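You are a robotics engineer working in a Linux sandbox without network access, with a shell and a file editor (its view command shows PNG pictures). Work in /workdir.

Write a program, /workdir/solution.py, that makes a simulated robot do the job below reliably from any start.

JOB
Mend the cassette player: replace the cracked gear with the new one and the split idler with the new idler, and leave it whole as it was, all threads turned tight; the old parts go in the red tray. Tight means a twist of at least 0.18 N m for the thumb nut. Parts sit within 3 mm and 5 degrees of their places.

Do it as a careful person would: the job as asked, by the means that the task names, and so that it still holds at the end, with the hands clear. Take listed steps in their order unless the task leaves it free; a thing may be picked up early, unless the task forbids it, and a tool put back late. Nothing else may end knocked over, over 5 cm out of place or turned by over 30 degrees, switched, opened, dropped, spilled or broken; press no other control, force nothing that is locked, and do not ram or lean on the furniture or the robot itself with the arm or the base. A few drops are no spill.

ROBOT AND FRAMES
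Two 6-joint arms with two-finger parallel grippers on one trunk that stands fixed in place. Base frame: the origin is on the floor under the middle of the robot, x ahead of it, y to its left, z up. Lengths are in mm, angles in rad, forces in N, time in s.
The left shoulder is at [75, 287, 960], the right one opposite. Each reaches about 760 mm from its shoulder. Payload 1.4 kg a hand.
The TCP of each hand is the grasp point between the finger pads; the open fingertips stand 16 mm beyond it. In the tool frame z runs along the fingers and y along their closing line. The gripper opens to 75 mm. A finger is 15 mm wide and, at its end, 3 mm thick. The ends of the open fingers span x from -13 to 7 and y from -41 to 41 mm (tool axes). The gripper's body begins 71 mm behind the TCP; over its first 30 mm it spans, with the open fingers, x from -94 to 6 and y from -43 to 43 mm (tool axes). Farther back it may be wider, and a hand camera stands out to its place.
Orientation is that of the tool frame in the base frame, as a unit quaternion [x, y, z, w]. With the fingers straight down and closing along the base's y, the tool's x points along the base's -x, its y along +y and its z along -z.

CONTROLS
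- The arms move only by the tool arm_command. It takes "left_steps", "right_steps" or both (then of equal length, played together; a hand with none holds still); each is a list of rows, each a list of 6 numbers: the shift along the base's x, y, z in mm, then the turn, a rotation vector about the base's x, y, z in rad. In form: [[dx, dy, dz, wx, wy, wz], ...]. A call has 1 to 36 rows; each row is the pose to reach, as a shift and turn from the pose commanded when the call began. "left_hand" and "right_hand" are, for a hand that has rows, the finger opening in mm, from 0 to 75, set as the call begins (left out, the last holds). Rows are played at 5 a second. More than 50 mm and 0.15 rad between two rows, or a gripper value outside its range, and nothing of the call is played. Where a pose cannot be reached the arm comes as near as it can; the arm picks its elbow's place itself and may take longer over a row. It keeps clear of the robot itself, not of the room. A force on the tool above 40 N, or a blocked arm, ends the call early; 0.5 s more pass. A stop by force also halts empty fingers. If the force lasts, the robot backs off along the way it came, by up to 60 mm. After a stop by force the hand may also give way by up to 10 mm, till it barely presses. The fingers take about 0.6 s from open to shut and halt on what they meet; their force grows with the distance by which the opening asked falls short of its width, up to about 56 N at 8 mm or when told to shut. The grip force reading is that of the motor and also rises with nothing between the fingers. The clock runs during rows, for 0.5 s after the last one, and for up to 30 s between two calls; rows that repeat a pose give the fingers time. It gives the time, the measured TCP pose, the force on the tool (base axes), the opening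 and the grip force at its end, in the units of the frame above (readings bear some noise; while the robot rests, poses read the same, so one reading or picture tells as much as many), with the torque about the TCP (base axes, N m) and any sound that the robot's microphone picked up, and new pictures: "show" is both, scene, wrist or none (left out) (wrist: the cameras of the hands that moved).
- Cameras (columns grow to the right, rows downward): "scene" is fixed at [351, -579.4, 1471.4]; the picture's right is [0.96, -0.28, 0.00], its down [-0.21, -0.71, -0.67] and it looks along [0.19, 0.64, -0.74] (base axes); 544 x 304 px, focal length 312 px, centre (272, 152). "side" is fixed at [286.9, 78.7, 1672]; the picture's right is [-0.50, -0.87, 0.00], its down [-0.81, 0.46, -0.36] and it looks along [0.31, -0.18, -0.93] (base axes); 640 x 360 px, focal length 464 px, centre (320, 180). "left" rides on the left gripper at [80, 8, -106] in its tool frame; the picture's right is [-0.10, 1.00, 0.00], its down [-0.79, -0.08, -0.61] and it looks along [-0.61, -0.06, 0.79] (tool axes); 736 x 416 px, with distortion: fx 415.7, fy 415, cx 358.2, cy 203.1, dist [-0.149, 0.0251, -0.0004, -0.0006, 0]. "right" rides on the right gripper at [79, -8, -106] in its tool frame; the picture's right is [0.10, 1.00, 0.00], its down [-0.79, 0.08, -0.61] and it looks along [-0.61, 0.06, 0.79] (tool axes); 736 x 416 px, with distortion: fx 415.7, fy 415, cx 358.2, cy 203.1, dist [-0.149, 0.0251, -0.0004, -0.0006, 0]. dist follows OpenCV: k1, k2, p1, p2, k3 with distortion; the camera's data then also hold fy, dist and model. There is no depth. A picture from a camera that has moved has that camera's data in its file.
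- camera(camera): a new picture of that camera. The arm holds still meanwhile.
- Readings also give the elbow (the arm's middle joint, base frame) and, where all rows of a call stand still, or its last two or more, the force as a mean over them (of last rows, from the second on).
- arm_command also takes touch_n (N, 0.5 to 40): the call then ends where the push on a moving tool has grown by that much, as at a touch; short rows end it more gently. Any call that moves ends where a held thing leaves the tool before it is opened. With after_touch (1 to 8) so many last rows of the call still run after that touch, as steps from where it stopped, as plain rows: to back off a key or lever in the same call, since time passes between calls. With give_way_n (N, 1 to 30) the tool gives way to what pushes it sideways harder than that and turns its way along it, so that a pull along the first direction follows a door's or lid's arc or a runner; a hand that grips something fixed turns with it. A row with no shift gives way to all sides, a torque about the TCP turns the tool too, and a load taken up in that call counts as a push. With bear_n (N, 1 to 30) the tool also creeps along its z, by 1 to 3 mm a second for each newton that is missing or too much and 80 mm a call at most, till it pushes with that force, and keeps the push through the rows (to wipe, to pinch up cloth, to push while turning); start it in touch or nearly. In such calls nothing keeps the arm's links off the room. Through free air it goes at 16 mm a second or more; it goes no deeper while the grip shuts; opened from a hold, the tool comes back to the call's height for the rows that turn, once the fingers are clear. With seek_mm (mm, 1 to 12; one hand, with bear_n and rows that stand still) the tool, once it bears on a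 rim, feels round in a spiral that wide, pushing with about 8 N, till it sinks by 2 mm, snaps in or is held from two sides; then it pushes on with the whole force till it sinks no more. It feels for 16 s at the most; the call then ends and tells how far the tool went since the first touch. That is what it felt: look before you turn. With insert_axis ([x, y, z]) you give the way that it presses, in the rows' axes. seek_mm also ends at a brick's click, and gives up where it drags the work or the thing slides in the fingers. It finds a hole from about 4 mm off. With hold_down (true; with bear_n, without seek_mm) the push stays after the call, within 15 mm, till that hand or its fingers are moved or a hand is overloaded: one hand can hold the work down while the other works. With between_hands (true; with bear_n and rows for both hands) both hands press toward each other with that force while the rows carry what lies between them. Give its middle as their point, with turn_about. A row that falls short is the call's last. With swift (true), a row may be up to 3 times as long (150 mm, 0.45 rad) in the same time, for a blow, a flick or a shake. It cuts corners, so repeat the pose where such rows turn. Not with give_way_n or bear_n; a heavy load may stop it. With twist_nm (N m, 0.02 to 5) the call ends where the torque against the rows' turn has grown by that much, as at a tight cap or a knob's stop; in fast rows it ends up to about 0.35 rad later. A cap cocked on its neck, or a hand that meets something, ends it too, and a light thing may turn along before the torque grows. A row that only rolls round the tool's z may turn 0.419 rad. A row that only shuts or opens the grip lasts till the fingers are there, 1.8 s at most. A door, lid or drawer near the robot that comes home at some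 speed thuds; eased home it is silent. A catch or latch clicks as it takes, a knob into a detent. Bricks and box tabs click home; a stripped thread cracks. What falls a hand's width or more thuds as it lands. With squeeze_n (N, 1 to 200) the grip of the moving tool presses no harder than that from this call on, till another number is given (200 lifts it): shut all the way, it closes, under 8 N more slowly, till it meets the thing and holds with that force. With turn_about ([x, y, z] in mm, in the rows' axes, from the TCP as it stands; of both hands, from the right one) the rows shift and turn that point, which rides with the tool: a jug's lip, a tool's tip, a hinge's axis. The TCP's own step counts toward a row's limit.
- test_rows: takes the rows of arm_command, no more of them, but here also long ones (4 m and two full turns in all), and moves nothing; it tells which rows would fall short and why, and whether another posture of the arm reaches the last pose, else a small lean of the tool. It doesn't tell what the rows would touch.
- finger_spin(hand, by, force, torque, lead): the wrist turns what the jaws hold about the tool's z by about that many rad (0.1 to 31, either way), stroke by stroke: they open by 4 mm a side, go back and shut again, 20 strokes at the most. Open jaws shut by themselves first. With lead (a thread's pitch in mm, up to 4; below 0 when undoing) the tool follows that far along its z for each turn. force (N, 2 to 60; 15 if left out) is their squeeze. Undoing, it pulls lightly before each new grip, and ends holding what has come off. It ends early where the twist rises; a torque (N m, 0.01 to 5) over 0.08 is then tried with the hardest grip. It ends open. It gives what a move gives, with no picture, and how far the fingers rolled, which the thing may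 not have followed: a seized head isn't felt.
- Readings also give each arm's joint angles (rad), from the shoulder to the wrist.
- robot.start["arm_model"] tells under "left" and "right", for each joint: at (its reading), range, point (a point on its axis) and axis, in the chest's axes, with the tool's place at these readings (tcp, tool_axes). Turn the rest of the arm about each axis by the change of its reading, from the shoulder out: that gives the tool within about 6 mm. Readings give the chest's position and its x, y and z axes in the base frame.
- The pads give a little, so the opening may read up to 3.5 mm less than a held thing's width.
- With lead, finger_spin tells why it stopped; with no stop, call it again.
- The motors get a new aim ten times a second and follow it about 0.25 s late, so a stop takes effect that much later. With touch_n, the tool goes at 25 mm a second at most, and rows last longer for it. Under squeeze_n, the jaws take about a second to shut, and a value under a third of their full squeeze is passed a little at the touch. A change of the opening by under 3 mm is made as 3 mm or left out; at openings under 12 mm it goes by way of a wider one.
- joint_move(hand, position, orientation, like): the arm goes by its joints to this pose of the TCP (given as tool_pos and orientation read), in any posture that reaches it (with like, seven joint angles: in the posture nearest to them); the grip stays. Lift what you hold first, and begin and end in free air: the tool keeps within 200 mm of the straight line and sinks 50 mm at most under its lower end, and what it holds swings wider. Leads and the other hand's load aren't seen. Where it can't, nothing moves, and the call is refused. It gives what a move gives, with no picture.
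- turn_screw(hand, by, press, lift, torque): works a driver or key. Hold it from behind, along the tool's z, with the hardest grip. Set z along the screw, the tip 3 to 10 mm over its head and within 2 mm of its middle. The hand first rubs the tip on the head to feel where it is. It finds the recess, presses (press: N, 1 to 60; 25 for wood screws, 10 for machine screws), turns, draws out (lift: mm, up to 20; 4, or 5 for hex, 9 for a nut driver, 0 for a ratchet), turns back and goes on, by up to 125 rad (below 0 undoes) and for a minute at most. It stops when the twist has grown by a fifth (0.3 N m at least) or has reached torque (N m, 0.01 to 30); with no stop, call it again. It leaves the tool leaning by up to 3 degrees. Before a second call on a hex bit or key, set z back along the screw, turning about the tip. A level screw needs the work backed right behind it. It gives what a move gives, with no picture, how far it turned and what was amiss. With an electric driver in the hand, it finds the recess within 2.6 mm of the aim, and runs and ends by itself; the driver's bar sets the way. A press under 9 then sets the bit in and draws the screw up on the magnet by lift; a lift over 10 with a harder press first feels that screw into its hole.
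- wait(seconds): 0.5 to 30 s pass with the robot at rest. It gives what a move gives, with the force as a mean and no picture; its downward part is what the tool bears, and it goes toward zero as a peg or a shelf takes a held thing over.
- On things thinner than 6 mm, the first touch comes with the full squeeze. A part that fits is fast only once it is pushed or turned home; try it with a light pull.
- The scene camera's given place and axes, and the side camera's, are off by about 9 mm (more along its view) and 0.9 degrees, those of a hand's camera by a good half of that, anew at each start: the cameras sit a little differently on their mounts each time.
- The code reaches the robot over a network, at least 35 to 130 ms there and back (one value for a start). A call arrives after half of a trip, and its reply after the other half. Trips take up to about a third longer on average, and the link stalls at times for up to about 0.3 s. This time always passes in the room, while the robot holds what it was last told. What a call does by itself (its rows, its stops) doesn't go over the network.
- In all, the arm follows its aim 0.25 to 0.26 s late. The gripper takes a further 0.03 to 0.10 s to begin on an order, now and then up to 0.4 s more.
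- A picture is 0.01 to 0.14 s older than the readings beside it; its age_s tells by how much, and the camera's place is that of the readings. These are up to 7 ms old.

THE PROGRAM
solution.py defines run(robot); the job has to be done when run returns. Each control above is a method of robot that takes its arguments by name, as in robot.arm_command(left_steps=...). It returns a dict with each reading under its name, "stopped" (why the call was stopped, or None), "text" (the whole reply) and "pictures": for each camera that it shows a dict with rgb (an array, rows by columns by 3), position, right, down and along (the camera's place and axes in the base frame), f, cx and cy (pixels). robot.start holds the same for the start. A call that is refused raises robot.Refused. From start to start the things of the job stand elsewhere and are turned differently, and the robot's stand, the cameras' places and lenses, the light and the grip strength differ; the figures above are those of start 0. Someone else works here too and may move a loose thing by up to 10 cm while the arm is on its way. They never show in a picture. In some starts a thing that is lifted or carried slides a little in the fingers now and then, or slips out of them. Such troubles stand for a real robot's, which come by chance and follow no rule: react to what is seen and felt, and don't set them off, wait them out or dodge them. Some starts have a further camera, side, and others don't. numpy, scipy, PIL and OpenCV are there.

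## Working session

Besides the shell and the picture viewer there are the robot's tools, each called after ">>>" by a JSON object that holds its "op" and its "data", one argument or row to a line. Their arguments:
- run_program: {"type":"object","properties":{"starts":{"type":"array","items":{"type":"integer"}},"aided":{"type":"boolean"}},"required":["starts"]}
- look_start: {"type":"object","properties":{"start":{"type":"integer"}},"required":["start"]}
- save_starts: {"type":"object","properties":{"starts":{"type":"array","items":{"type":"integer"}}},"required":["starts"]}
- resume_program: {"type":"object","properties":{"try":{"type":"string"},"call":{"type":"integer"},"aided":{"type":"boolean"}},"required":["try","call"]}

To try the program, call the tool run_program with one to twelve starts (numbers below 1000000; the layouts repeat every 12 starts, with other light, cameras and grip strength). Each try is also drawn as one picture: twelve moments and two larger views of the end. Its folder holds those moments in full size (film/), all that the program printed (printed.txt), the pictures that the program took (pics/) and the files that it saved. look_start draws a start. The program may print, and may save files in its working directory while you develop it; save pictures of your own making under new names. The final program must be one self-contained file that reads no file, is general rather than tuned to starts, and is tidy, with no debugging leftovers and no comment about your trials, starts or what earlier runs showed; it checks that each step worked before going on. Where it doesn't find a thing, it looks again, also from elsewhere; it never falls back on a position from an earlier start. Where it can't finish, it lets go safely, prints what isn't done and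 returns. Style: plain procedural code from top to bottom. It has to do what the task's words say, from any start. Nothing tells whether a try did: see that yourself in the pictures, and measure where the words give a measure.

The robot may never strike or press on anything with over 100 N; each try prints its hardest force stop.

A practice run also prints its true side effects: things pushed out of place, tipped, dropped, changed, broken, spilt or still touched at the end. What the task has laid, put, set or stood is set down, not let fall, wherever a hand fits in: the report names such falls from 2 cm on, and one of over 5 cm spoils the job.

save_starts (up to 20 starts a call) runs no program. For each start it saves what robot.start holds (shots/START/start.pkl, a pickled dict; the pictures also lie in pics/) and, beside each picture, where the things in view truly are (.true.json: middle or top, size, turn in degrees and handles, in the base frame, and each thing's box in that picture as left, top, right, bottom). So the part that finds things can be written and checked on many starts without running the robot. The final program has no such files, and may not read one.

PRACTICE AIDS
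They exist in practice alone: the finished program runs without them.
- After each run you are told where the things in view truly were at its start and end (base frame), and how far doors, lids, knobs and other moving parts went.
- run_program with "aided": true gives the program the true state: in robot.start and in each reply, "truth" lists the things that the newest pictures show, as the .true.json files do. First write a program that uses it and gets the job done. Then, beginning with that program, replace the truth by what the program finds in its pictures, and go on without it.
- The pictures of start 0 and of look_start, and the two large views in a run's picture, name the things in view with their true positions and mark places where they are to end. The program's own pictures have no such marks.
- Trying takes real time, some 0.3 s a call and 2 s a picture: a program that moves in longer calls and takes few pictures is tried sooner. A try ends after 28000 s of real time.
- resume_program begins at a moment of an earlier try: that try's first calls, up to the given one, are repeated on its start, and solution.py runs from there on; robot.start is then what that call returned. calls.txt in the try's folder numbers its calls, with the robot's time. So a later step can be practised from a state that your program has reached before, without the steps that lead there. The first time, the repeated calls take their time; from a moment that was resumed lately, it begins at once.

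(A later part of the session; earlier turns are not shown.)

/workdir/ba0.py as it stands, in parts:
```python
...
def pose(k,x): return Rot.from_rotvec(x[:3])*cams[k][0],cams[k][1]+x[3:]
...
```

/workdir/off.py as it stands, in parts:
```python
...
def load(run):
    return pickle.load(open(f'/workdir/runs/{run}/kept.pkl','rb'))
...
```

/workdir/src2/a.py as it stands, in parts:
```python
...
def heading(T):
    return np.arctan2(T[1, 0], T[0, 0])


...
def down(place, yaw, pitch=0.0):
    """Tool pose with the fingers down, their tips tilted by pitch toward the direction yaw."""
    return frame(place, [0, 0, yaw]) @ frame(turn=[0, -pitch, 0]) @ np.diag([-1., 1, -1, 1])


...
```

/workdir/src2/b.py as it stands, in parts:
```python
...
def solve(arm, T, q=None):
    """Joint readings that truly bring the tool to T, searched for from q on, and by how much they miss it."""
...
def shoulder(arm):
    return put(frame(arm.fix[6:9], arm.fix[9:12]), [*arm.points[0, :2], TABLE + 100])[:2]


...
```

```bash
cd /workdir && sed -n 51,98p runs/030_start21/log.txt | cut -c1-230; ls runs/030_start21 | grep -v '^d[0-9]' | head -30; cat runs/030_start21/printed.txt | head -20
```

```text
  77 #41 === step 1 park outer thumb nut call 46
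  77 #41 shift right 3.141592653589793 0.4 8.787650059095 [ 20.  -10.    0.    0.    0.   17.2]
  88 #42    look 0.68 [-0.8  3.5 -0.4  0.5  0.1  0.2]
  92 #43    look 0.66 [-0.6 -0.3 -0.7  0.1 -0.1 -0. ]
  98 #44    look 0.68 [ 1.4 -0.8 -0.4  0.4 -0.9 -0.3]
  98 #44   drag [ 21.  -11.5   0.4  -0.6  -0.3  17.2] lead [-0.8  0.3 20.9  0.4 -0.3  0.1]
 101 #45    look 0.69 [ 1.3  1.  -1.   0.9 -2.  -1.1]
 101 #45   drag [11.7  0.4  0.3 -0.4 -0.2  6.1] lead [ 5.8  2.4 19.9  1.7 -2.   2.2]
 104 #46    look 0.71 [-0.9  0.3 -0.4  0.4  0.9  0.1]
 104 #46   drag [-6.6  1.3 -1.2 -0.6 -0.  -0.5] lead [-0.2  3.9 18.3  2.1 -0.8  1.7]
 108 #46 SAID right hand out of reach, approached as far as the arm can: row 4 (row 4: joint 4 at its end (1 is at the shoulder); short by 10.0 mm and 0.0 rad)
 109 #47    look 0.70 [ 2.7  1.3 10.6  1.1 -2.9  0. ]
 109 #47 spot outer thumb nut [ 502. -474.] yaw 0.0 room 27 cost 35 [482]
 109 #47 stroke 0
 115 #47 BIG LEAD [ 8.7  0.1 17.2 -1.6  1.6  0.3]
 117 #48    look 0.68 [-1.9 -4.5  1.3 -0.1  0.2  0.1]
 119 #49    look 0.69 [ 1.2 -0.6 -0.3  0.2 -0.1 -0.1]
 119 #50    see outer thumb nut 0.76 0.63 0.76 0.63 [-0.1  0.5  1.3 -0.4 -0.1  0. ]
 119 #50    sits True 0.76 up 1.3
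 124 #50 REFUSED row 4 steps farther than a row can; nothing moved
 124 #50 SURPRISE way tip [66.5 -5.6 69.9] ax [ 0.3 -1.2] yaw 13 q2 0.63 q5 1.38 w 23.8 F [2.3, -0.1, 0.9] Mz 0.03 lead [13.   0.6 11.8 -1.2  0.6  0.5] [('thumb nut', [528.0, -82.0, 808.0], -88.0, 0), ('thumb nut', [533.0, -212.0,
 131 #50 BIG LEAD [ 7.6  1.4 15.8 -2.4 -1.6  0.8]
 134 #51    look 0.74 [-8.8 -0.6 -1.  -0.   0.1  0.1]
 134 #52    see outer thumb nut 0.79 0.69 0.79 0.69 [ 0.3  0.3 -1.9 -0.2  0.2  0. ]
 134 #52    sits True 0.79 up -0.6
 134 #52 spot outer thumb nut [ 502. -474.] yaw 0.0 room 27 cost 35 [482]
 134 #52 stroke 1.2
 138 #52 BIG LEAD [ 6.7  2.6 12.6 -0.  -2.3  1.1]
 139 #52 SAID right hand out of reach, approached as far as the arm can: row 2 (row 2: joint 4 at its end (1 is at the shoulder); short by 12.0 mm and 0.052 rad)
 140 #53    look 0.72 [13.4  4.2  2.6 -0.1 -0.2  0. ]
 141 #53 SAID right hand out of reach, approached as far as the arm can: row 1 (row 1: joint 4 at its end (1 is at the shoulder); short by 8.0 mm and 0.0 rad)
 142 #53 SAID right hand out of reach, approached as far as the arm can: row 1 (row 1: joint 4 at its end (1 is at the shoulder); short by 6.0 mm and 0.017 rad)
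 143 #53 SAID right hand out of reach, approached as far as the arm can: row 1 (row 1: joint 4 at its end (1 is at the shoulder); short by 6.0 mm and 0.017 rad)
 144 #53 SAID right hand out of reach, approached as far as the arm can: row 1 (row 1: joint 4 at its end (1 is at the shoulder); short by 4.0 mm and 0.035 rad)
 144 #53 SAID right hand out of reach, approached as far as the arm can: row 1 (row 1: joint 4 at its end (1 is at the shoulder); short by 5.0 mm and 0.052 rad)
 145 #53 SAID right hand out of reach, approached as far as the arm can: row 1 (row 1: joint 4 at its end (1 is at the shoulder); short by 4.0 mm and 0.035 rad)
 146 #54    look 0.75 [-3.5 -1.1 -0.2  0.1  0.2  0.1]
 146 #55    see outer thumb nut 0.80 0.63 0.80 0.63 [-0.1  0.3 -0.3 -0.3 -0.   0. ]
 146 #55    sits True 0.80 up -0.3
 147 #55 SAID right hand out of reach, approached as far as the arm can: row 1 (row 1: joint 4 at its end (1 is at the shoulder); short by 7.0 mm and 0.017 rad)
 148 #55 SAID right hand out of reach, approached as far as the arm can: row 1 (row 1: joint 4 at its end (1 is at the shoulder); short by 4.0 mm and 0.017 rad)
 149 #55 SAID right hand out of reach, approached as far as the arm can: row 1 (row 1: joint 4 at its end (1 is at the shoulder); short by 5.0 mm and 0.017 rad)
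 151 #55 SAID right hand out of reach, approached as far as the arm can: row 1 (row 1: joint 4 at its end (1 is at the shoulder); short by 3.0 mm and 0.017 rad)
 155 #55    undo rise 51.6 tip [ 56.9  41.3 122.2] ax [-2.1 11.8] yaw -144 q2 0.91 q5 -2.01 w 23.8 F [-5.1, -1.6, 1.4] Mz -0.01 lead [-42.2  -8.7 -30.2  -2.1  11.3  -0.4] TRUE 809.0 -40.0
 161 #55 BIG LEAD [  6.4 -19.5  29.8  -5.3  -3.7  -1.2]
 162 #56    see outer thumb nut 0.54 0.35 0.56 0.45 [ 3.4 -1.  -1.1 -0.5  0.1  0. ]
 166 #56 SAID stops so far: 1 | stopped in row 1 (right hand): the arm was blocked; the commanded pose is now the measured one
 166 #56 SURPRISE way tip [315.4 -53.8  87.7] ax [3.5 2.2] yaw 137 q2 0.92 q5 -1.12 w 23.8 F [9.7, -0.8, 2.2] Mz -0.13 lead [0. 0. 0. 0. 0. 0.] [('thumb nut', [542.0, -333.0, 831.0], -108.0, 1), ('thumb nut', [502.0, -457.0, 832.0
calls.txt
ck0.pkl
ck1.pkl
film
film.png
kept.pkl
log.txt
pics
printed.txt
solution.py
Stopped: the way was again and again not as expected. Not done: take off the outer thumb nut; take off the inner thumb nut; take off the bridge bar; take off the reel wheel; put the cracked gear in the red tray; fit the new gear; put the split idler in the red tray; fit the new idler; put back the reel wheel; put back the bridge bar; screw the outer thumb nut on tight; screw the inner thumb nut on tight; check the cracked gear in the red tray; check the split idler in the red tray; slide the player back.
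```

```bash
cd /workdir && grep -n "" runs/030_start12/log.txt | sed -n 48,125p | cut -c1-250
```

```text
48:  77 #40    see new idler 0.81 0.70 [-0.  -0.5 -1.5  0.   0.   0. ]
49:  77 #41    see new idler 0.19 0.36 [-0.1 -2.2  0.2 -0.  -0.   0. ]
50:  77 #42    see new idler 0.81 0.70 [-0.5  0.5 -0.8 -0.  -0.   0. ]
51:  77 #43    see new idler 0.83 0.19 [ 8.9 -5.   0.9  0.  -0.   0. ]
52:  77 #44    see new idler 0.26 0.34 [ 0.8 -3.   1.3 -0.  -0.  -0. ]
53:  77 #45    see new idler 0.84 0.69 [ 0.5  0.5 -2.2 -0.   0.   0. ]
54:  77 #46    see new idler 0.21 0.28 [ 2.6  3.7 -1.   0.   0.   0. ]
55:  77 #46 pick out new idler [('0.84', array([570.8, 235.1, 741.8])), ('0.83', array([567.2, 238.6, 744.9])), ('0.81', array([571.7, 237.1, 742.5]))]
56:  77 #46 === step 1 park outer thumb nut call 46
57:  77 #46 shift right 3.141592653589793 0.30000000000000004 2.513045605900246 [-60.   30.    0.    0.    0.   17.2]
58:  88 #47    look 0.77 [-1.2  1.8 -0.2  0.2  0.   0.2]
59:  91 #48    look 0.73 [-0.1 -0.4 -0.1  0.1 -0.  -0.1]
60:  96 #49    look 0.74 [ 1.3  0.2 -1.2  0.9 -1.2  0. ]
61:  96 #49   drag [-54.7  31.3  -1.   -0.4  -0.1  16.9] lead [ 2.2  3.1 22.4  0.9 -1.1 -0.2]
62: 100 #50    look 0.74 [-1.9  0.7 -0.4  0.5  1.7 -0.1]
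63: 100 #50   drag [-28.6  17.2  -0.7  -0.5  -0.2   6.9] lead [-8.8  9.9 22.5  1.5  0.8  1. ]
64: 103 #51    look 0.72 [-0.6  1.2 -0.8  1.2  0.8  0.2]
65: 103 #51   drag [-8.   3.2 -0.9 -0.6  0.2 -0.4] lead [-16.   13.1  22.    2.4   2.1   0.9]
66: 108 #52    look 0.76 [ 2.5 -0.9 -1.4 -0.2  0.2 -0.2]
67: 108 #52 spot outer thumb nut [ 394. -180.] yaw 0.0 room 37 cost 7 [355]
68: 108 #52 stroke 0
69: 115 #53    look 0.81 [ 2.8 -2.2 -0.7 -0.1  0.  -0.2]
70: 119 #54    look 0.81 [-0.5  0.3 -0.2 -0.   0.1  0. ]
71: 119 #55    see outer thumb nut 0.85 0.69 0.85 0.69 [-0.   0.1  0.1 -0.  -0.   0. ]
72: 119 #55    sits True 0.85 up 0.1
73: 127 #55    undo rise 0.4 tip [64.3 -2.3 69.4] ax [-0.7 -0.7] yaw -154 q2 1.48 q5 -1.39 w 23.8 F [-5.8, -4.5, -2.3] Mz -0.11 lead [ 1.9 -1.9  5.1 -0.4 -1.1  0.1] TRUE 809.0 80.0
74: 135 #56    look 0.78 [ 0.6 -0.5  0.5  0.1 -0.1  0.1]
75: 135 #57    see outer thumb nut 0.85 0.66 0.85 0.66 [-0.   0.   0.3 -0.  -0.1  0. ]
76: 135 #57    sits True 0.85 up 0.4
77: 144 #57    undo rise 1.2 tip [64.2 -2.4 69.5] ax [ 0.  -2.1] yaw -155 q2 1.44 q5 -1.38 w 23.9 F [4.4, 3.0, -0.8] Mz -0.14 lead [ 4.  -0.5  8.1  0.  -1.5  0.4] TRUE 809.0 -108.0
78: 152 #58    look 0.78 [-0.1  0.4  0.4  0.2  0.1 -0. ]
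79: 152 #59    see outer thumb nut 0.85 0.67 0.85 0.69 [-0.1  0.1  0.5 -0.1 -0.1  0. ]
80: 152 #59    sits True 0.85 up 0.9
81: 161 #59    undo rise 0.5 tip [65.7 -1.2 69.9] ax [-0.4 -0.9] yaw -155 q2 1.47 q5 -1.38 w 23.9 F [-4.0, -2.2, -0.1] Mz -0.1 lead [ 2.2 -0.   5.9 -0.3 -1.   0.4] TRUE 810.0 61.0
82: 169 #60    look 0.79 [-0.  -0.3 -0.1 -0.  -0.   0. ]
83: 169 #61    see outer thumb nut 0.85 0.65 0.85 0.65 [-0.   0.   0.4 -0.  -0.1 -0. ]
84: 169 #61    sits True 0.85 up 1.3
85: 177 #61    undo rise 1.5 tip [65.1 -1.3 70. ] ax [-0.3 -1.3] yaw -155 q2 1.46 q5 -1.38 w 23.9 F [10.2, 8.0, -3.0] Mz -0.12 lead [ 1.1 -0.3  8.5 -0.4 -1.   0.5] TRUE 810.0 -127.0
86: 186 #62    look 0.77 [-0.  -0.   0.1  0.1  0.1  0. ]
87: 186 #63    see outer thumb nut 0.84 0.67 0.84 0.67 [-0.   0.1  0.5 -0.1 -0.1 -0. ]
88: 186 #63    sits True 0.84 up 1.8
89: 192 #63    undo rise 1.0 tip [66.3 -0.7 70.4] ax [-0.2 -2.7] yaw -156 q2 1.42 q5 -1.38 w 24.1 F [3.4, 2.9, -1.1] Mz -0.13 lead [ 3.8 -0.6  8.7 -0.  -1.5  0.7] TRUE 811.0 43.0
90: 202 #64    look 0.77 [ 0.5  0.  -0.1 -0.  -0.1 -0. ]
91: 202 #65    see outer thumb nut 0.84 0.68 0.84 0.68 [-0.1  0.1  0.6 -0.1 -0.1 -0. ]
92: 202 #65    sits True 0.84 up 2.4
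93: 212 #65    undo rise 0.7 tip [63.6 -2.3 71.1] ax [-0.4 -0.2] yaw -155 q2 1.49 q5 -1.38 w 24.1 F [4.1, 3.9, -1.4] Mz -0.07 lead [ 1.7 -2.9  5.3 -0.6 -0.8  0.1] TRUE 811.0 -146.0
94: 221 #66    look 0.78 [-0.3 -0.1 -0.  -0.1  0.   0.1]
95: 221 #67    see outer thumb nut 0.84 0.67 0.84 0.67 [-0.   0.   0.3 -0.1 -0.1  0. ]
96: 221 #67    sits True 0.84 up 2.7
97: 228 #67    undo rise 1.2 tip [63.3 -2.2 70.6] ax [-0.8 -1.9] yaw -155 q2 1.45 q5 -1.38 w 24.3 F [9.7, 6.5, -2.8] Mz -0.12 lead [ 5.4 -1.9  9.4 -0.3 -1.7  0.2] TRUE 812.0 25.0
98: 236 #68    look 0.77 [ 0.1  0.2  0.1  0.1  0.1 -0.1]
99: 236 #69    see outer thumb nut 0.83 0.67 0.83 0.67 [-0.   0.1  0.5 -0.1 -0.1  0. ]
100: 236 #69    sits True 0.83 up 3.2
101: 246 #69    undo rise 1.1 tip [64.3 -1.9 71. ] ax [-0.4 -0.5] yaw -155 q2 1.48 q5 -1.38 w 24.1 F [4.0, 3.8, 0.1] Mz -0.1 lead [ 1.6 -3.   6.4 -0.6 -0.9  0.3] TRUE 812.0 -165.0
102: 255 #70    look 0.77 [-0.  -0.4 -0.3 -0.1 -0.   0.1]
103: 255 #71    see outer thumb nut 0.83 0.69 0.83 0.69 [ 0.   0.1  0.5 -0.1 -0.2  0. ]
104: 255 #71    sits True 0.83 up 3.7
105: 262 #71    undo rise 1.5 tip [64.4 -2.3 72.1] ax [-0.7 -1.8] yaw -156 q2 1.45 q5 -1.38 w 24.1 F [3.9, 2.2, -0.4] Mz -0.08 lead [ 3.6 -1.2  8.1 -0.3 -1.2  0.4] TRUE 813.0 7.0
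106: 270 #72    look 0.78 [-0.   0.3  0.4  0.   0.  -0.1]
107: 270 #73    see outer thumb nut 0.84 0.68 0.84 0.68 [ 0.   0.   0.4 -0.1 -0.1  0. ]
108: 270 #73    sits True 0.84 up 4.1
109: 279 #73    undo rise 1.2 tip [64.  -1.8 74.1] ax [-0.4 -1.9] yaw -155 q2 1.44 q5 -1.38 w 24.3 F [8.9, 7.1, -1.4] Mz -0.13 lead [ 2.3  0.3  7.3 -0.2 -1.   0.5] TRUE 813.0 177.0
110: 287 #74    look 0.79 [ 0.2  0.1 -0.   0.  -0.   0. ]
111: 287 #75    see outer thumb nut 0.84 0.69 0.84 0.69 [ 0.   0.1  0.5 -0.1 -0.1 -0. ]
112: 287 #75    sits True 0.84 up 4.6
113: 297 #75    undo rise 0.9 tip [64.  -2.1 73.5] ax [-0.6 -0.7] yaw -155 q2 1.47 q5 -1.38 w 23.9 F [5.2, 3.0, -0.9] Mz -0.06 lead [ 2.1 -3.4  4.3 -0.7 -0.9  0.3] TRUE 814.0 -12.0
114: 305 #76    look 0.76 [-0.2  0.2  0.2  0.1 -0.   0. ]
115: 305 #77    see outer thumb nut 0.80 0.68 0.80 0.68 [-0.   0.1  0.5 -0.1 -0.1 -0. ]
116: 305 #77    sits True 0.80 up 5.1
117: 315 #77    undo rise 0.9 tip [64.8 -2.5 74.2] ax [ 0.4 -0.8] yaw -155 q2 1.46 q5 -1.38 w 24.3 F [-3.6, -3.5, -1.8] Mz -0.11 lead [ 2.8 -0.5  9.3 -0.2 -0.9  0.2] TRUE 814.0 159.0
118: 324 #78    look 0.77 [-0.3  0.1 -0.2  0.  -0.   0.1]
119: 324 #79    see outer thumb nut 0.84 0.69 0.84 0.69 [ 0.1 -0.   0.3 -0.1 -0.1 -0. ]
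120: 324 #79    sits True 0.84 up 5.4
121: 333 #79    undo rise 9.2 tip [66.6 -1.  82.8] ax [ 0.4 -1. ] yaw -155 q2 1.44 q5 -1.38 w 24.1 F [0.5, 0.4, -2.7] Mz 0.01 lead [ 1.7  0.6  6.1  0.1 -0.5  0.1] TRUE 823.0 -30.0
122: 338 #79 SAID stopped in row 5 (right hand): the held thing left the tool; the commanded pose is now the measured one
123: 338 #79 SURPRISE part tip [103.2 -17.1 114.4] ax [ 0.4 -1. ] yaw 167 q2 1.42 q5 -0.81 w 0.0 F [-9.5, -4.6, -0.7] Mz 0.09 lead [0. 0. 0. 0. 0. 0.] [('thumb nut', [438.0, 22.0, 808.0], -92.0, 0), ('thumb nut', [249.0, -280.0, 342.0], 8.0, 71)]
124: 339 #79 SAID heard: thud
125: 343 #80    see outer thumb nut 0.13 0.30 [ 1.7  2.6 -0.1  0.   0.   0. ]
```

```bash
cd /workdir && grep -E "fix|mount|tray" runs/030_start21/log.txt | head -8 | cut -c1-250; cat off.py; ls runs | tail -30 | tr '\n' ' '; for s in 12 13 14 15 16 17 18 19 20 21 22 23; do echo -n "$s: "; grep -m1 " shift " runs/030_start$s/log.txt | cut -c9-120; grep -E " fix " runs/030_start$s/log.txt | sed 's/.*fix \[[^]]*\]/    /' ; done
```

```text
   0 #0 mount 0.80
   0 #0 mount 0.78
  24 #7 fix [1.3 1.9 1.7 2.  1.5 1.1 1.5] [ 1.5  1.5 -0.4 -4.  -0.7  1.7] [ -3.  -28.6  -0.7] [ 0.4 -1.3  0.3]
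  63 #14 fix [1.  1.2 1.9 1.9 2.  1.9 1.3] [-1.1  1.  -0.2  2.   0.6 -1.9] [  1.2 -13.7  -4.3] [ 0.9 -0.8  0.3]
  77 #14 tray red 1.0 [ 568.3 -348.8] [137.5 123. ]
  77 #14 tray blue 1.0 [555.  172.5] [240. 177.]
import pickle,cv2,numpy as np,sys,subprocess
src=''.join(open('/workdir/src2/'+f).read() for f in ('a.py','b.py','c.py','dev.py'))
exec(compile(src,'sol','exec'))
DEV.quiet=True
def log(*a): pass
def load(run):
    return pickle.load(open(f'/workdir/runs/{run}/kept.pkl','rb'))
def mkview(k):
    pic=dict(k['pic']); pic['rgb']=cv2.imdecode(pic['rgb'],1)
    return SimpleNamespace(pic=pic,cam=k['tool']@k['mount'],hidden=finger_mask(pic,k['mount'],k['width']))
def mkjob(k):
    job=SimpleNamespace(); describe_player(job)
    for p,(n,f,u,pl) in zip(job.parts,k['parts']):
        p.fitted,p.up,p.place=f,u,pl
    arm=SimpleNamespace(job=job,player=k['player'],mount=k['mount'],held=k['held'],part=next((p for p in job.parts if p.name==k['part']),None))
    return job,arm
def overlay(view,items,box=None,s=3):
    im=(255*(view.pic['rgb'][:,:,::-1]/255.)**.7).astype(np.uint8)
    x0,y0,x1,y1=box or (0,0,im.shape[1],im.shape[0])
    im=cv2.resize(im[y0:y1,x0:x1],None,fx=s,fy=s,interpolation=cv2.INTER_CUBIC)
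    for pts,col in items:
        for p in project(view.pic,put(inv(view.cam),pts)):
            cv2.circle(im,(int((p[0]-x0+.5)*s),int((p[1]-y0+.5)*s)),1,col,-1)
    return im
def ring(T,x,y,r,z,n=36):
    a=np.linspace(0,2*np.pi,n,endpoint=False)
    return put(T,np.c_[x+r*np.cos(a),y+r*np.sin(a),np.full(n,z)])
022_start10 023_start10 024_start10 024_start3 025_start0 025_start1 025_start11 025_start2 025_start4 025_start5 025_start6 025_start7 025_start8 025_start9 026_start9 027_start9 028_start9 029_start6 030_start12 030_start13 030_start14 030_start15 030_start16 030_start17 030_start18 030_start19 030_start20 030_start21 030_start22 030_start23 12:  shift right 3.141592653589793 0.30000000000000004 2.513045605900246 [-60.   30.    0.    0.    0.   17.2]
     [-0.7  0.4  0.3  0.  -0.3 -0.9] [ 7.1 -0.5 -3.5] [-0.5 -0.6 -0.1]
     [0.4 0.1 0.8 1.9 0.5 1.9] [ 9.5 10.9  0.1] [ 0.3  0.2 -0.3]
13:  shift right 3.141592653589793 0.30000000000000004 2.5893262143757125 [-100.    0.    0.    0.    0.   -0.]
     [-0.8  0.9  0.1  2.1 -2.4 -0.2] [32.1  1.8 -4. ] [ 0.2 -1.1  0.5]
     [-0.8 -0.5  1.7  1.7 -1.   1.1] [14.  23.5 -1.4] [1.4 0.2 0.1]
14:  shift right 3.141592653589793 0.0 0.008024800648988738 [-30. -30.   0.   0.   0.  -0.]
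     [ 1.5  0.1 -0.2  6.5 -0.5  2.7] [33.7 -6.4 -1.4] [-0.5  0.9  1.3]
     [-2.3  0.1  0.2 -1.6 -1.5  0.5] [ 0.8 10.3 -0. ] [ 0.  -0.   0.8]
15:  shift right 0 0.0 0.27766310609637523 [-70. -10.   0.   0.   0.  -0.]
     [ 0.3  0.4  0.5 -0.6  0.7  0.3] [ 8.4 -5.2 -2.9] [-0.3 -0.9  0.3]
     [ 0.2  1.4 -1.1 -2.8  1.7  0.5] [-11.8  -7.8  -0.3] [-0.4 -0.6  0.2]
16:  shift right 3.141592653589793 0.0 0.20586896205731217 [-30.   0.   0.   0.   0.  -0.]
     [-0.6  0.3  0.7  2.9 -1.2 -0.1] [32.3  8.1 -3.3] [ 0.  -0.6  0.6]
     [-1.   0.5  1.5  2.1 -1.   2.1] [26.1 17.6  0.4] [ 0.4 -0.4 -0.2]
17:  shift right 3.141592653589793 0.0 0.06385184393555307 [-40. -10.   0.   0.   0.  -0.]
     [ 2.2  0.8  0.7  1.2 -0.3  3.6] [ 37.3 -17.8  -2.7] [ 0.1 -1.1  1.6]
     [-2.3  0.2  0.9 -0.6  1.7 -3.2] [  1.5 -10.2  -4. ] [ 0.6 -0.9  0.8]
18:  shift left 0 0.30000000000000004 2.449773826750464 [-140.   -70.     0.     0.     0.   -34.4]
     [ 0.7  1.1 -0.1  0.5  0.1  1.3] [10.9 -6.6  0.3] [-0.1 -0.5  0.5]
     [-1.8  0.8  0.3  0.1 -0.3 -3. ] [  5.6 -12.5  -3.3] [-0.  -1.   0.4]
19:  shift left 0 0.20000000000000004 1.746199057059301 [-70. -40.   0.   0.   0.  -0.]
     [1.6 0.8 0.2 0.5 2.8 2.4] [ 9.1 -1.4 -0.8] [-0.1 -0.7  0.8]
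     [-1.7  1.1  0.5  1.7  1.2  1.4] [ 6.1 -8.3 -1.7] [-0.2 -1.   0.4]
20:  shift left 0 0.1 0.9377009851218246 [-140.  -20.    0.    0.    0.   -0.]
     [-0.3  1.   0.5  0.2  4.  -0.2] [ 2.2 27.3  0.2] [ 0.1 -0.9  0.1]
     [ 0.2  0.4  0.2  2.2  0.9 -2.1] [ 6.8 11.8 -2.4] [-0.1 -0.2 -0.2]
21:  shift right 3.141592653589793 0.4 8.787650059095 [ 20.  -10.    0.    0.    0.   17.2]
     [ 1.5  1.5 -0.4 -4.  -0.7  1.7] [ -3.  -28.6  -0.7] [ 0.4 -1.3  0.3]
     [-1.1  1.  -0.2  2.   0.6 -1.9] [  1.2 -13.7  -4.3] [ 0.9 -0.8  0.3]
22:  shift right 3.141592653589793 0.0 0.032945210697092955 [-20.   0.   0.   0.   0.  -0.]
     [-1.5  0.6  0.7  0.2  3.3 -2.1] [ 2.1 32.3 -3.7] [-0.3 -1.  -0.3]
     [1.9 1.3 0.2 2.  1.8 1.1] [22.4 22.4 -0.3] [-0.5 -0.7 -1.1]
23:      [ 1.1 -0.2  0.7  3.5  1.2  1.9] [26.7  6.5 -3.5] [-0.1 -0.1  1.1]
     [-2.1  0.2  1.4 -1.5 -2.9  0.2] [12.2 18.6 -4.1] [ 0.4 -1.   0.5]
```

View /workdir/runs/030_start21/film.png

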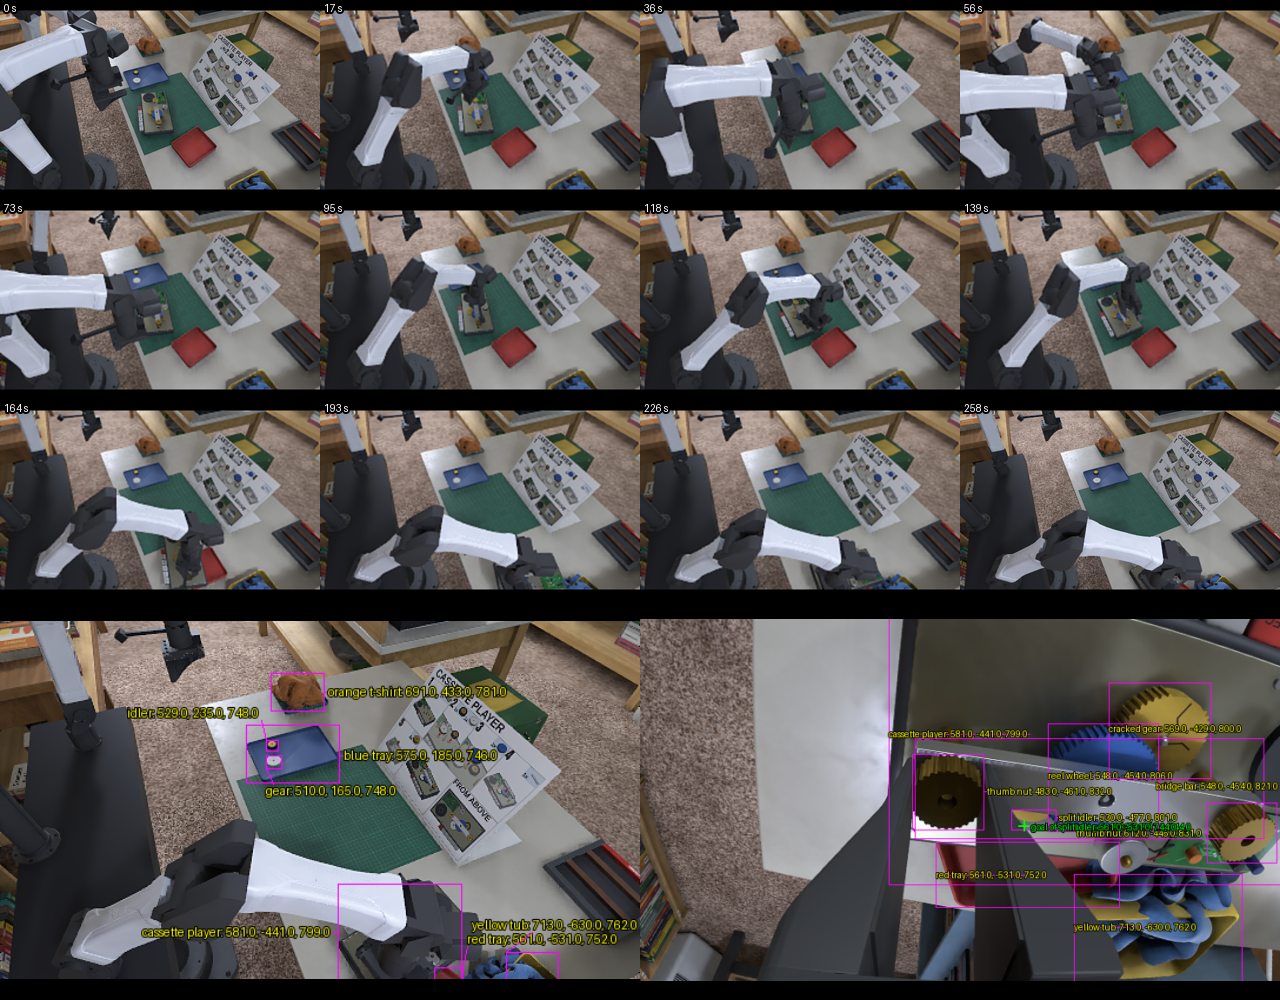

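```bash
cd /workdir && cat > t1.py <<'E'
exec(open('off.py').read())
np.set_printoptions(precision=2)
job=pickle.load(open('runs/030_start21/ck1.pkl','rb'))[0]
arm=job.right
print('span',arm.span.T, 'player',job.player[:2,3],np.degrees(heading(job.player)),'edge',job.edge,job.inward, 'shoulder',shoulder(arm),shoulder(job.left))
for n,t in job.trays.items(): print(n,t.pose[:2,3],np.degrees(heading(t.pose)))
arm.fix[:]=0
for z in (823,835,858):
  for turn in (0,1.2,1.57,2.05):
    out=[]
    for d in range(380,541,20):
        q,m=solve(arm,down([75+d,-287,z],turn))
        out.append('%d:%.2f/%.2f%s'%(d,q[2],q[3],'!' if m>1 else ''))
    print(z,turn,' '.join(out))
E
python3 t1.py; python3 - <<'E'
import json,glob
for s in range(12):
    d=json.load(open(glob.glob(f'/workdir/shots/{s}/pics/*scene*.true.json')[0]))
    d=d if isinstance(d,list) else d.get('things',d)
    print(s,[(t['name'],t['centre'][:2],t['yaw']) for t in d if t['name'] in('cassette player','red tray','blue tray')])
E
```

```text
span [[-2.58 -1.54  0.3  -1.54  0.03 -2.06]
 [ 3.02  2.06  3.05  1.54  3.11  2.06]] player [ 502.72 -144.61] -103.73319070619424 edge 448.477799938872 [1.   0.04] shoulder [  39.99 -333.91] [ 47.41 272.74]
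red [ 568.32 -348.79] 104.03624439239502
blue [555.  172.5] 180.0
823 0 380:1.40/0.98 400:1.25/1.04 420:1.09/1.12 440:0.88/1.22 460:0.55/1.37 480:0.30/1.54! 500:0.30/1.54! 520:0.30/1.54! 540:0.30/1.54!
823 1.2 380:1.56/0.91 400:1.43/0.96 420:1.29/1.02 440:1.13/1.10 460:0.94/1.19 480:0.67/1.32 500:0.47/1.41! 520:0.30/1.54! 540:0.30/1.54!
823 1.57 380:1.65/0.87 400:1.53/0.92 420:1.40/0.98 440:1.26/1.04 460:1.09/1.12 480:0.89/1.21 500:0.58/1.36 520:0.43/1.44! 540:0.30/1.54!
823 2.05 380:1.77/0.83 400:1.66/0.87 420:1.54/0.92 440:1.41/0.97 460:1.27/1.04 480:1.10/1.11 500:0.90/1.21 520:0.60/1.35 540:0.90/1.23!
835 0 380:1.38/1.01 400:1.23/1.08 420:1.06/1.16 440:0.84/1.26 460:0.48/1.43 480:0.90/1.25! 500:0.30/1.54! 520:0.30/1.54! 540:0.30/1.54!
835 1.2 380:1.54/0.95 400:1.41/1.00 420:1.27/1.06 440:1.11/1.14 460:0.91/1.23 480:0.62/1.37 500:0.47/1.45! 520:0.30/1.54! 540:0.30/1.54!
835 1.57 380:1.63/0.91 400:1.51/0.96 420:1.38/1.01 440:1.24/1.08 460:1.07/1.15 480:0.85/1.25 500:0.51/1.42 520:0.30/1.54! 540:0.30/1.54!
835 2.05 380:1.75/0.87 400:1.64/0.91 420:1.52/0.96 440:1.39/1.01 460:1.24/1.07 480:1.08/1.15 500:0.87/1.25 520:0.54/1.41 540:0.90/1.24!
858 0 380:1.33/1.09 400:1.18/1.16 420:1.00/1.24 440:0.76/1.34 460:0.30/1.54! 480:0.57/1.45! 500:0.30/1.54! 520:0.30/1.54! 540:0.30/1.54!
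858 1.2 380:1.49/1.02 400:1.36/1.08 420:1.22/1.14 440:1.05/1.21 460:0.83/1.31 480:0.47/1.49 500:0.38/1.54! 520:0.30/1.54! 540:0.30/1.54!
858 1.57 380:1.59/0.99 400:1.47/1.04 420:1.33/1.09 440:1.18/1.15 460:1.01/1.23 480:0.77/1.34 500:0.30/1.54! 520:0.32/1.54! 540:0.30/1.54!
858 2.05 380:1.70/0.95 400:1.59/0.99 420:1.47/1.03 440:1.34/1.09 460:1.19/1.15 480:1.01/1.23 500:0.79/1.33 520:0.30/1.54! 540:0.30/1.54!
0 [('cassette player', [487.0, -31.0], -109.0), ('red tray', [526.0, -260.0], -93.0), ('blue tray', [525.0, 235.0], -90.0)]
1 [('cassette player', [538.0, -99.0], -146.0), ('red tray', [471.0, -333.0], -100.0), ('blue tray', [475.0, 174.0], -90.0)]
2 [('cassette player', [473.0, -35.0], -70.0), ('red tray', [531.0, -281.0], -86.0), ('blue tray', [525.0, 235.0], -90.0)]
3 [('cassette player', [474.0, -36.0], -75.0), ('blue tray', [357.0, 228.0], -85.0), ('red tray', [383.0, -267.0], -93.0)]
4 [('cassette player', [485.0, -110.0], -93.0), ('red tray', [572.0, -328.0], -86.0), ('blue tray', [563.0, 177.0], -86.0)]
5 [('cassette player', [474.0, -84.0], -98.0), ('red tray', [544.0, -317.0], -96.0), ('blue tray', [480.0, 177.0], -100.0)]
6 [('cassette player', [524.0, 75.0], -53.0), ('red tray', [534.0, -183.0], -85.0), ('blue tray', [525.0, 335.0], -90.0)]
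7 [('cassette player', [487.0, 50.0], -96.0), ('blue tray', [475.0, 285.0], -90.0), ('red tray', [496.0, -219.0], -95.0)]
8 [('cassette player', [491.0, 78.0], -66.0), ('red tray', [422.0, -157.0], -84.0), ('blue tray', [425.0, 335.0], -90.0)]
9 [('cassette player', [514.0, -93.0], -106.0), ('blue tray', [575.0, 185.0], -90.0), ('red tray', [604.0, -331.0], -79.0)]
10 [('cassette player', [461.0, -96.0], -94.0), ('blue tray', [521.0, 173.0], -88.0), ('red tray', [526.0, -333.0], -93.0)]
11 [('cassette player', [464.0, -104.0], -88.0), ('red tray', [475.0, -325.0], -90.0), ('blue tray', [476.0, 174.0], -96.0)]
```

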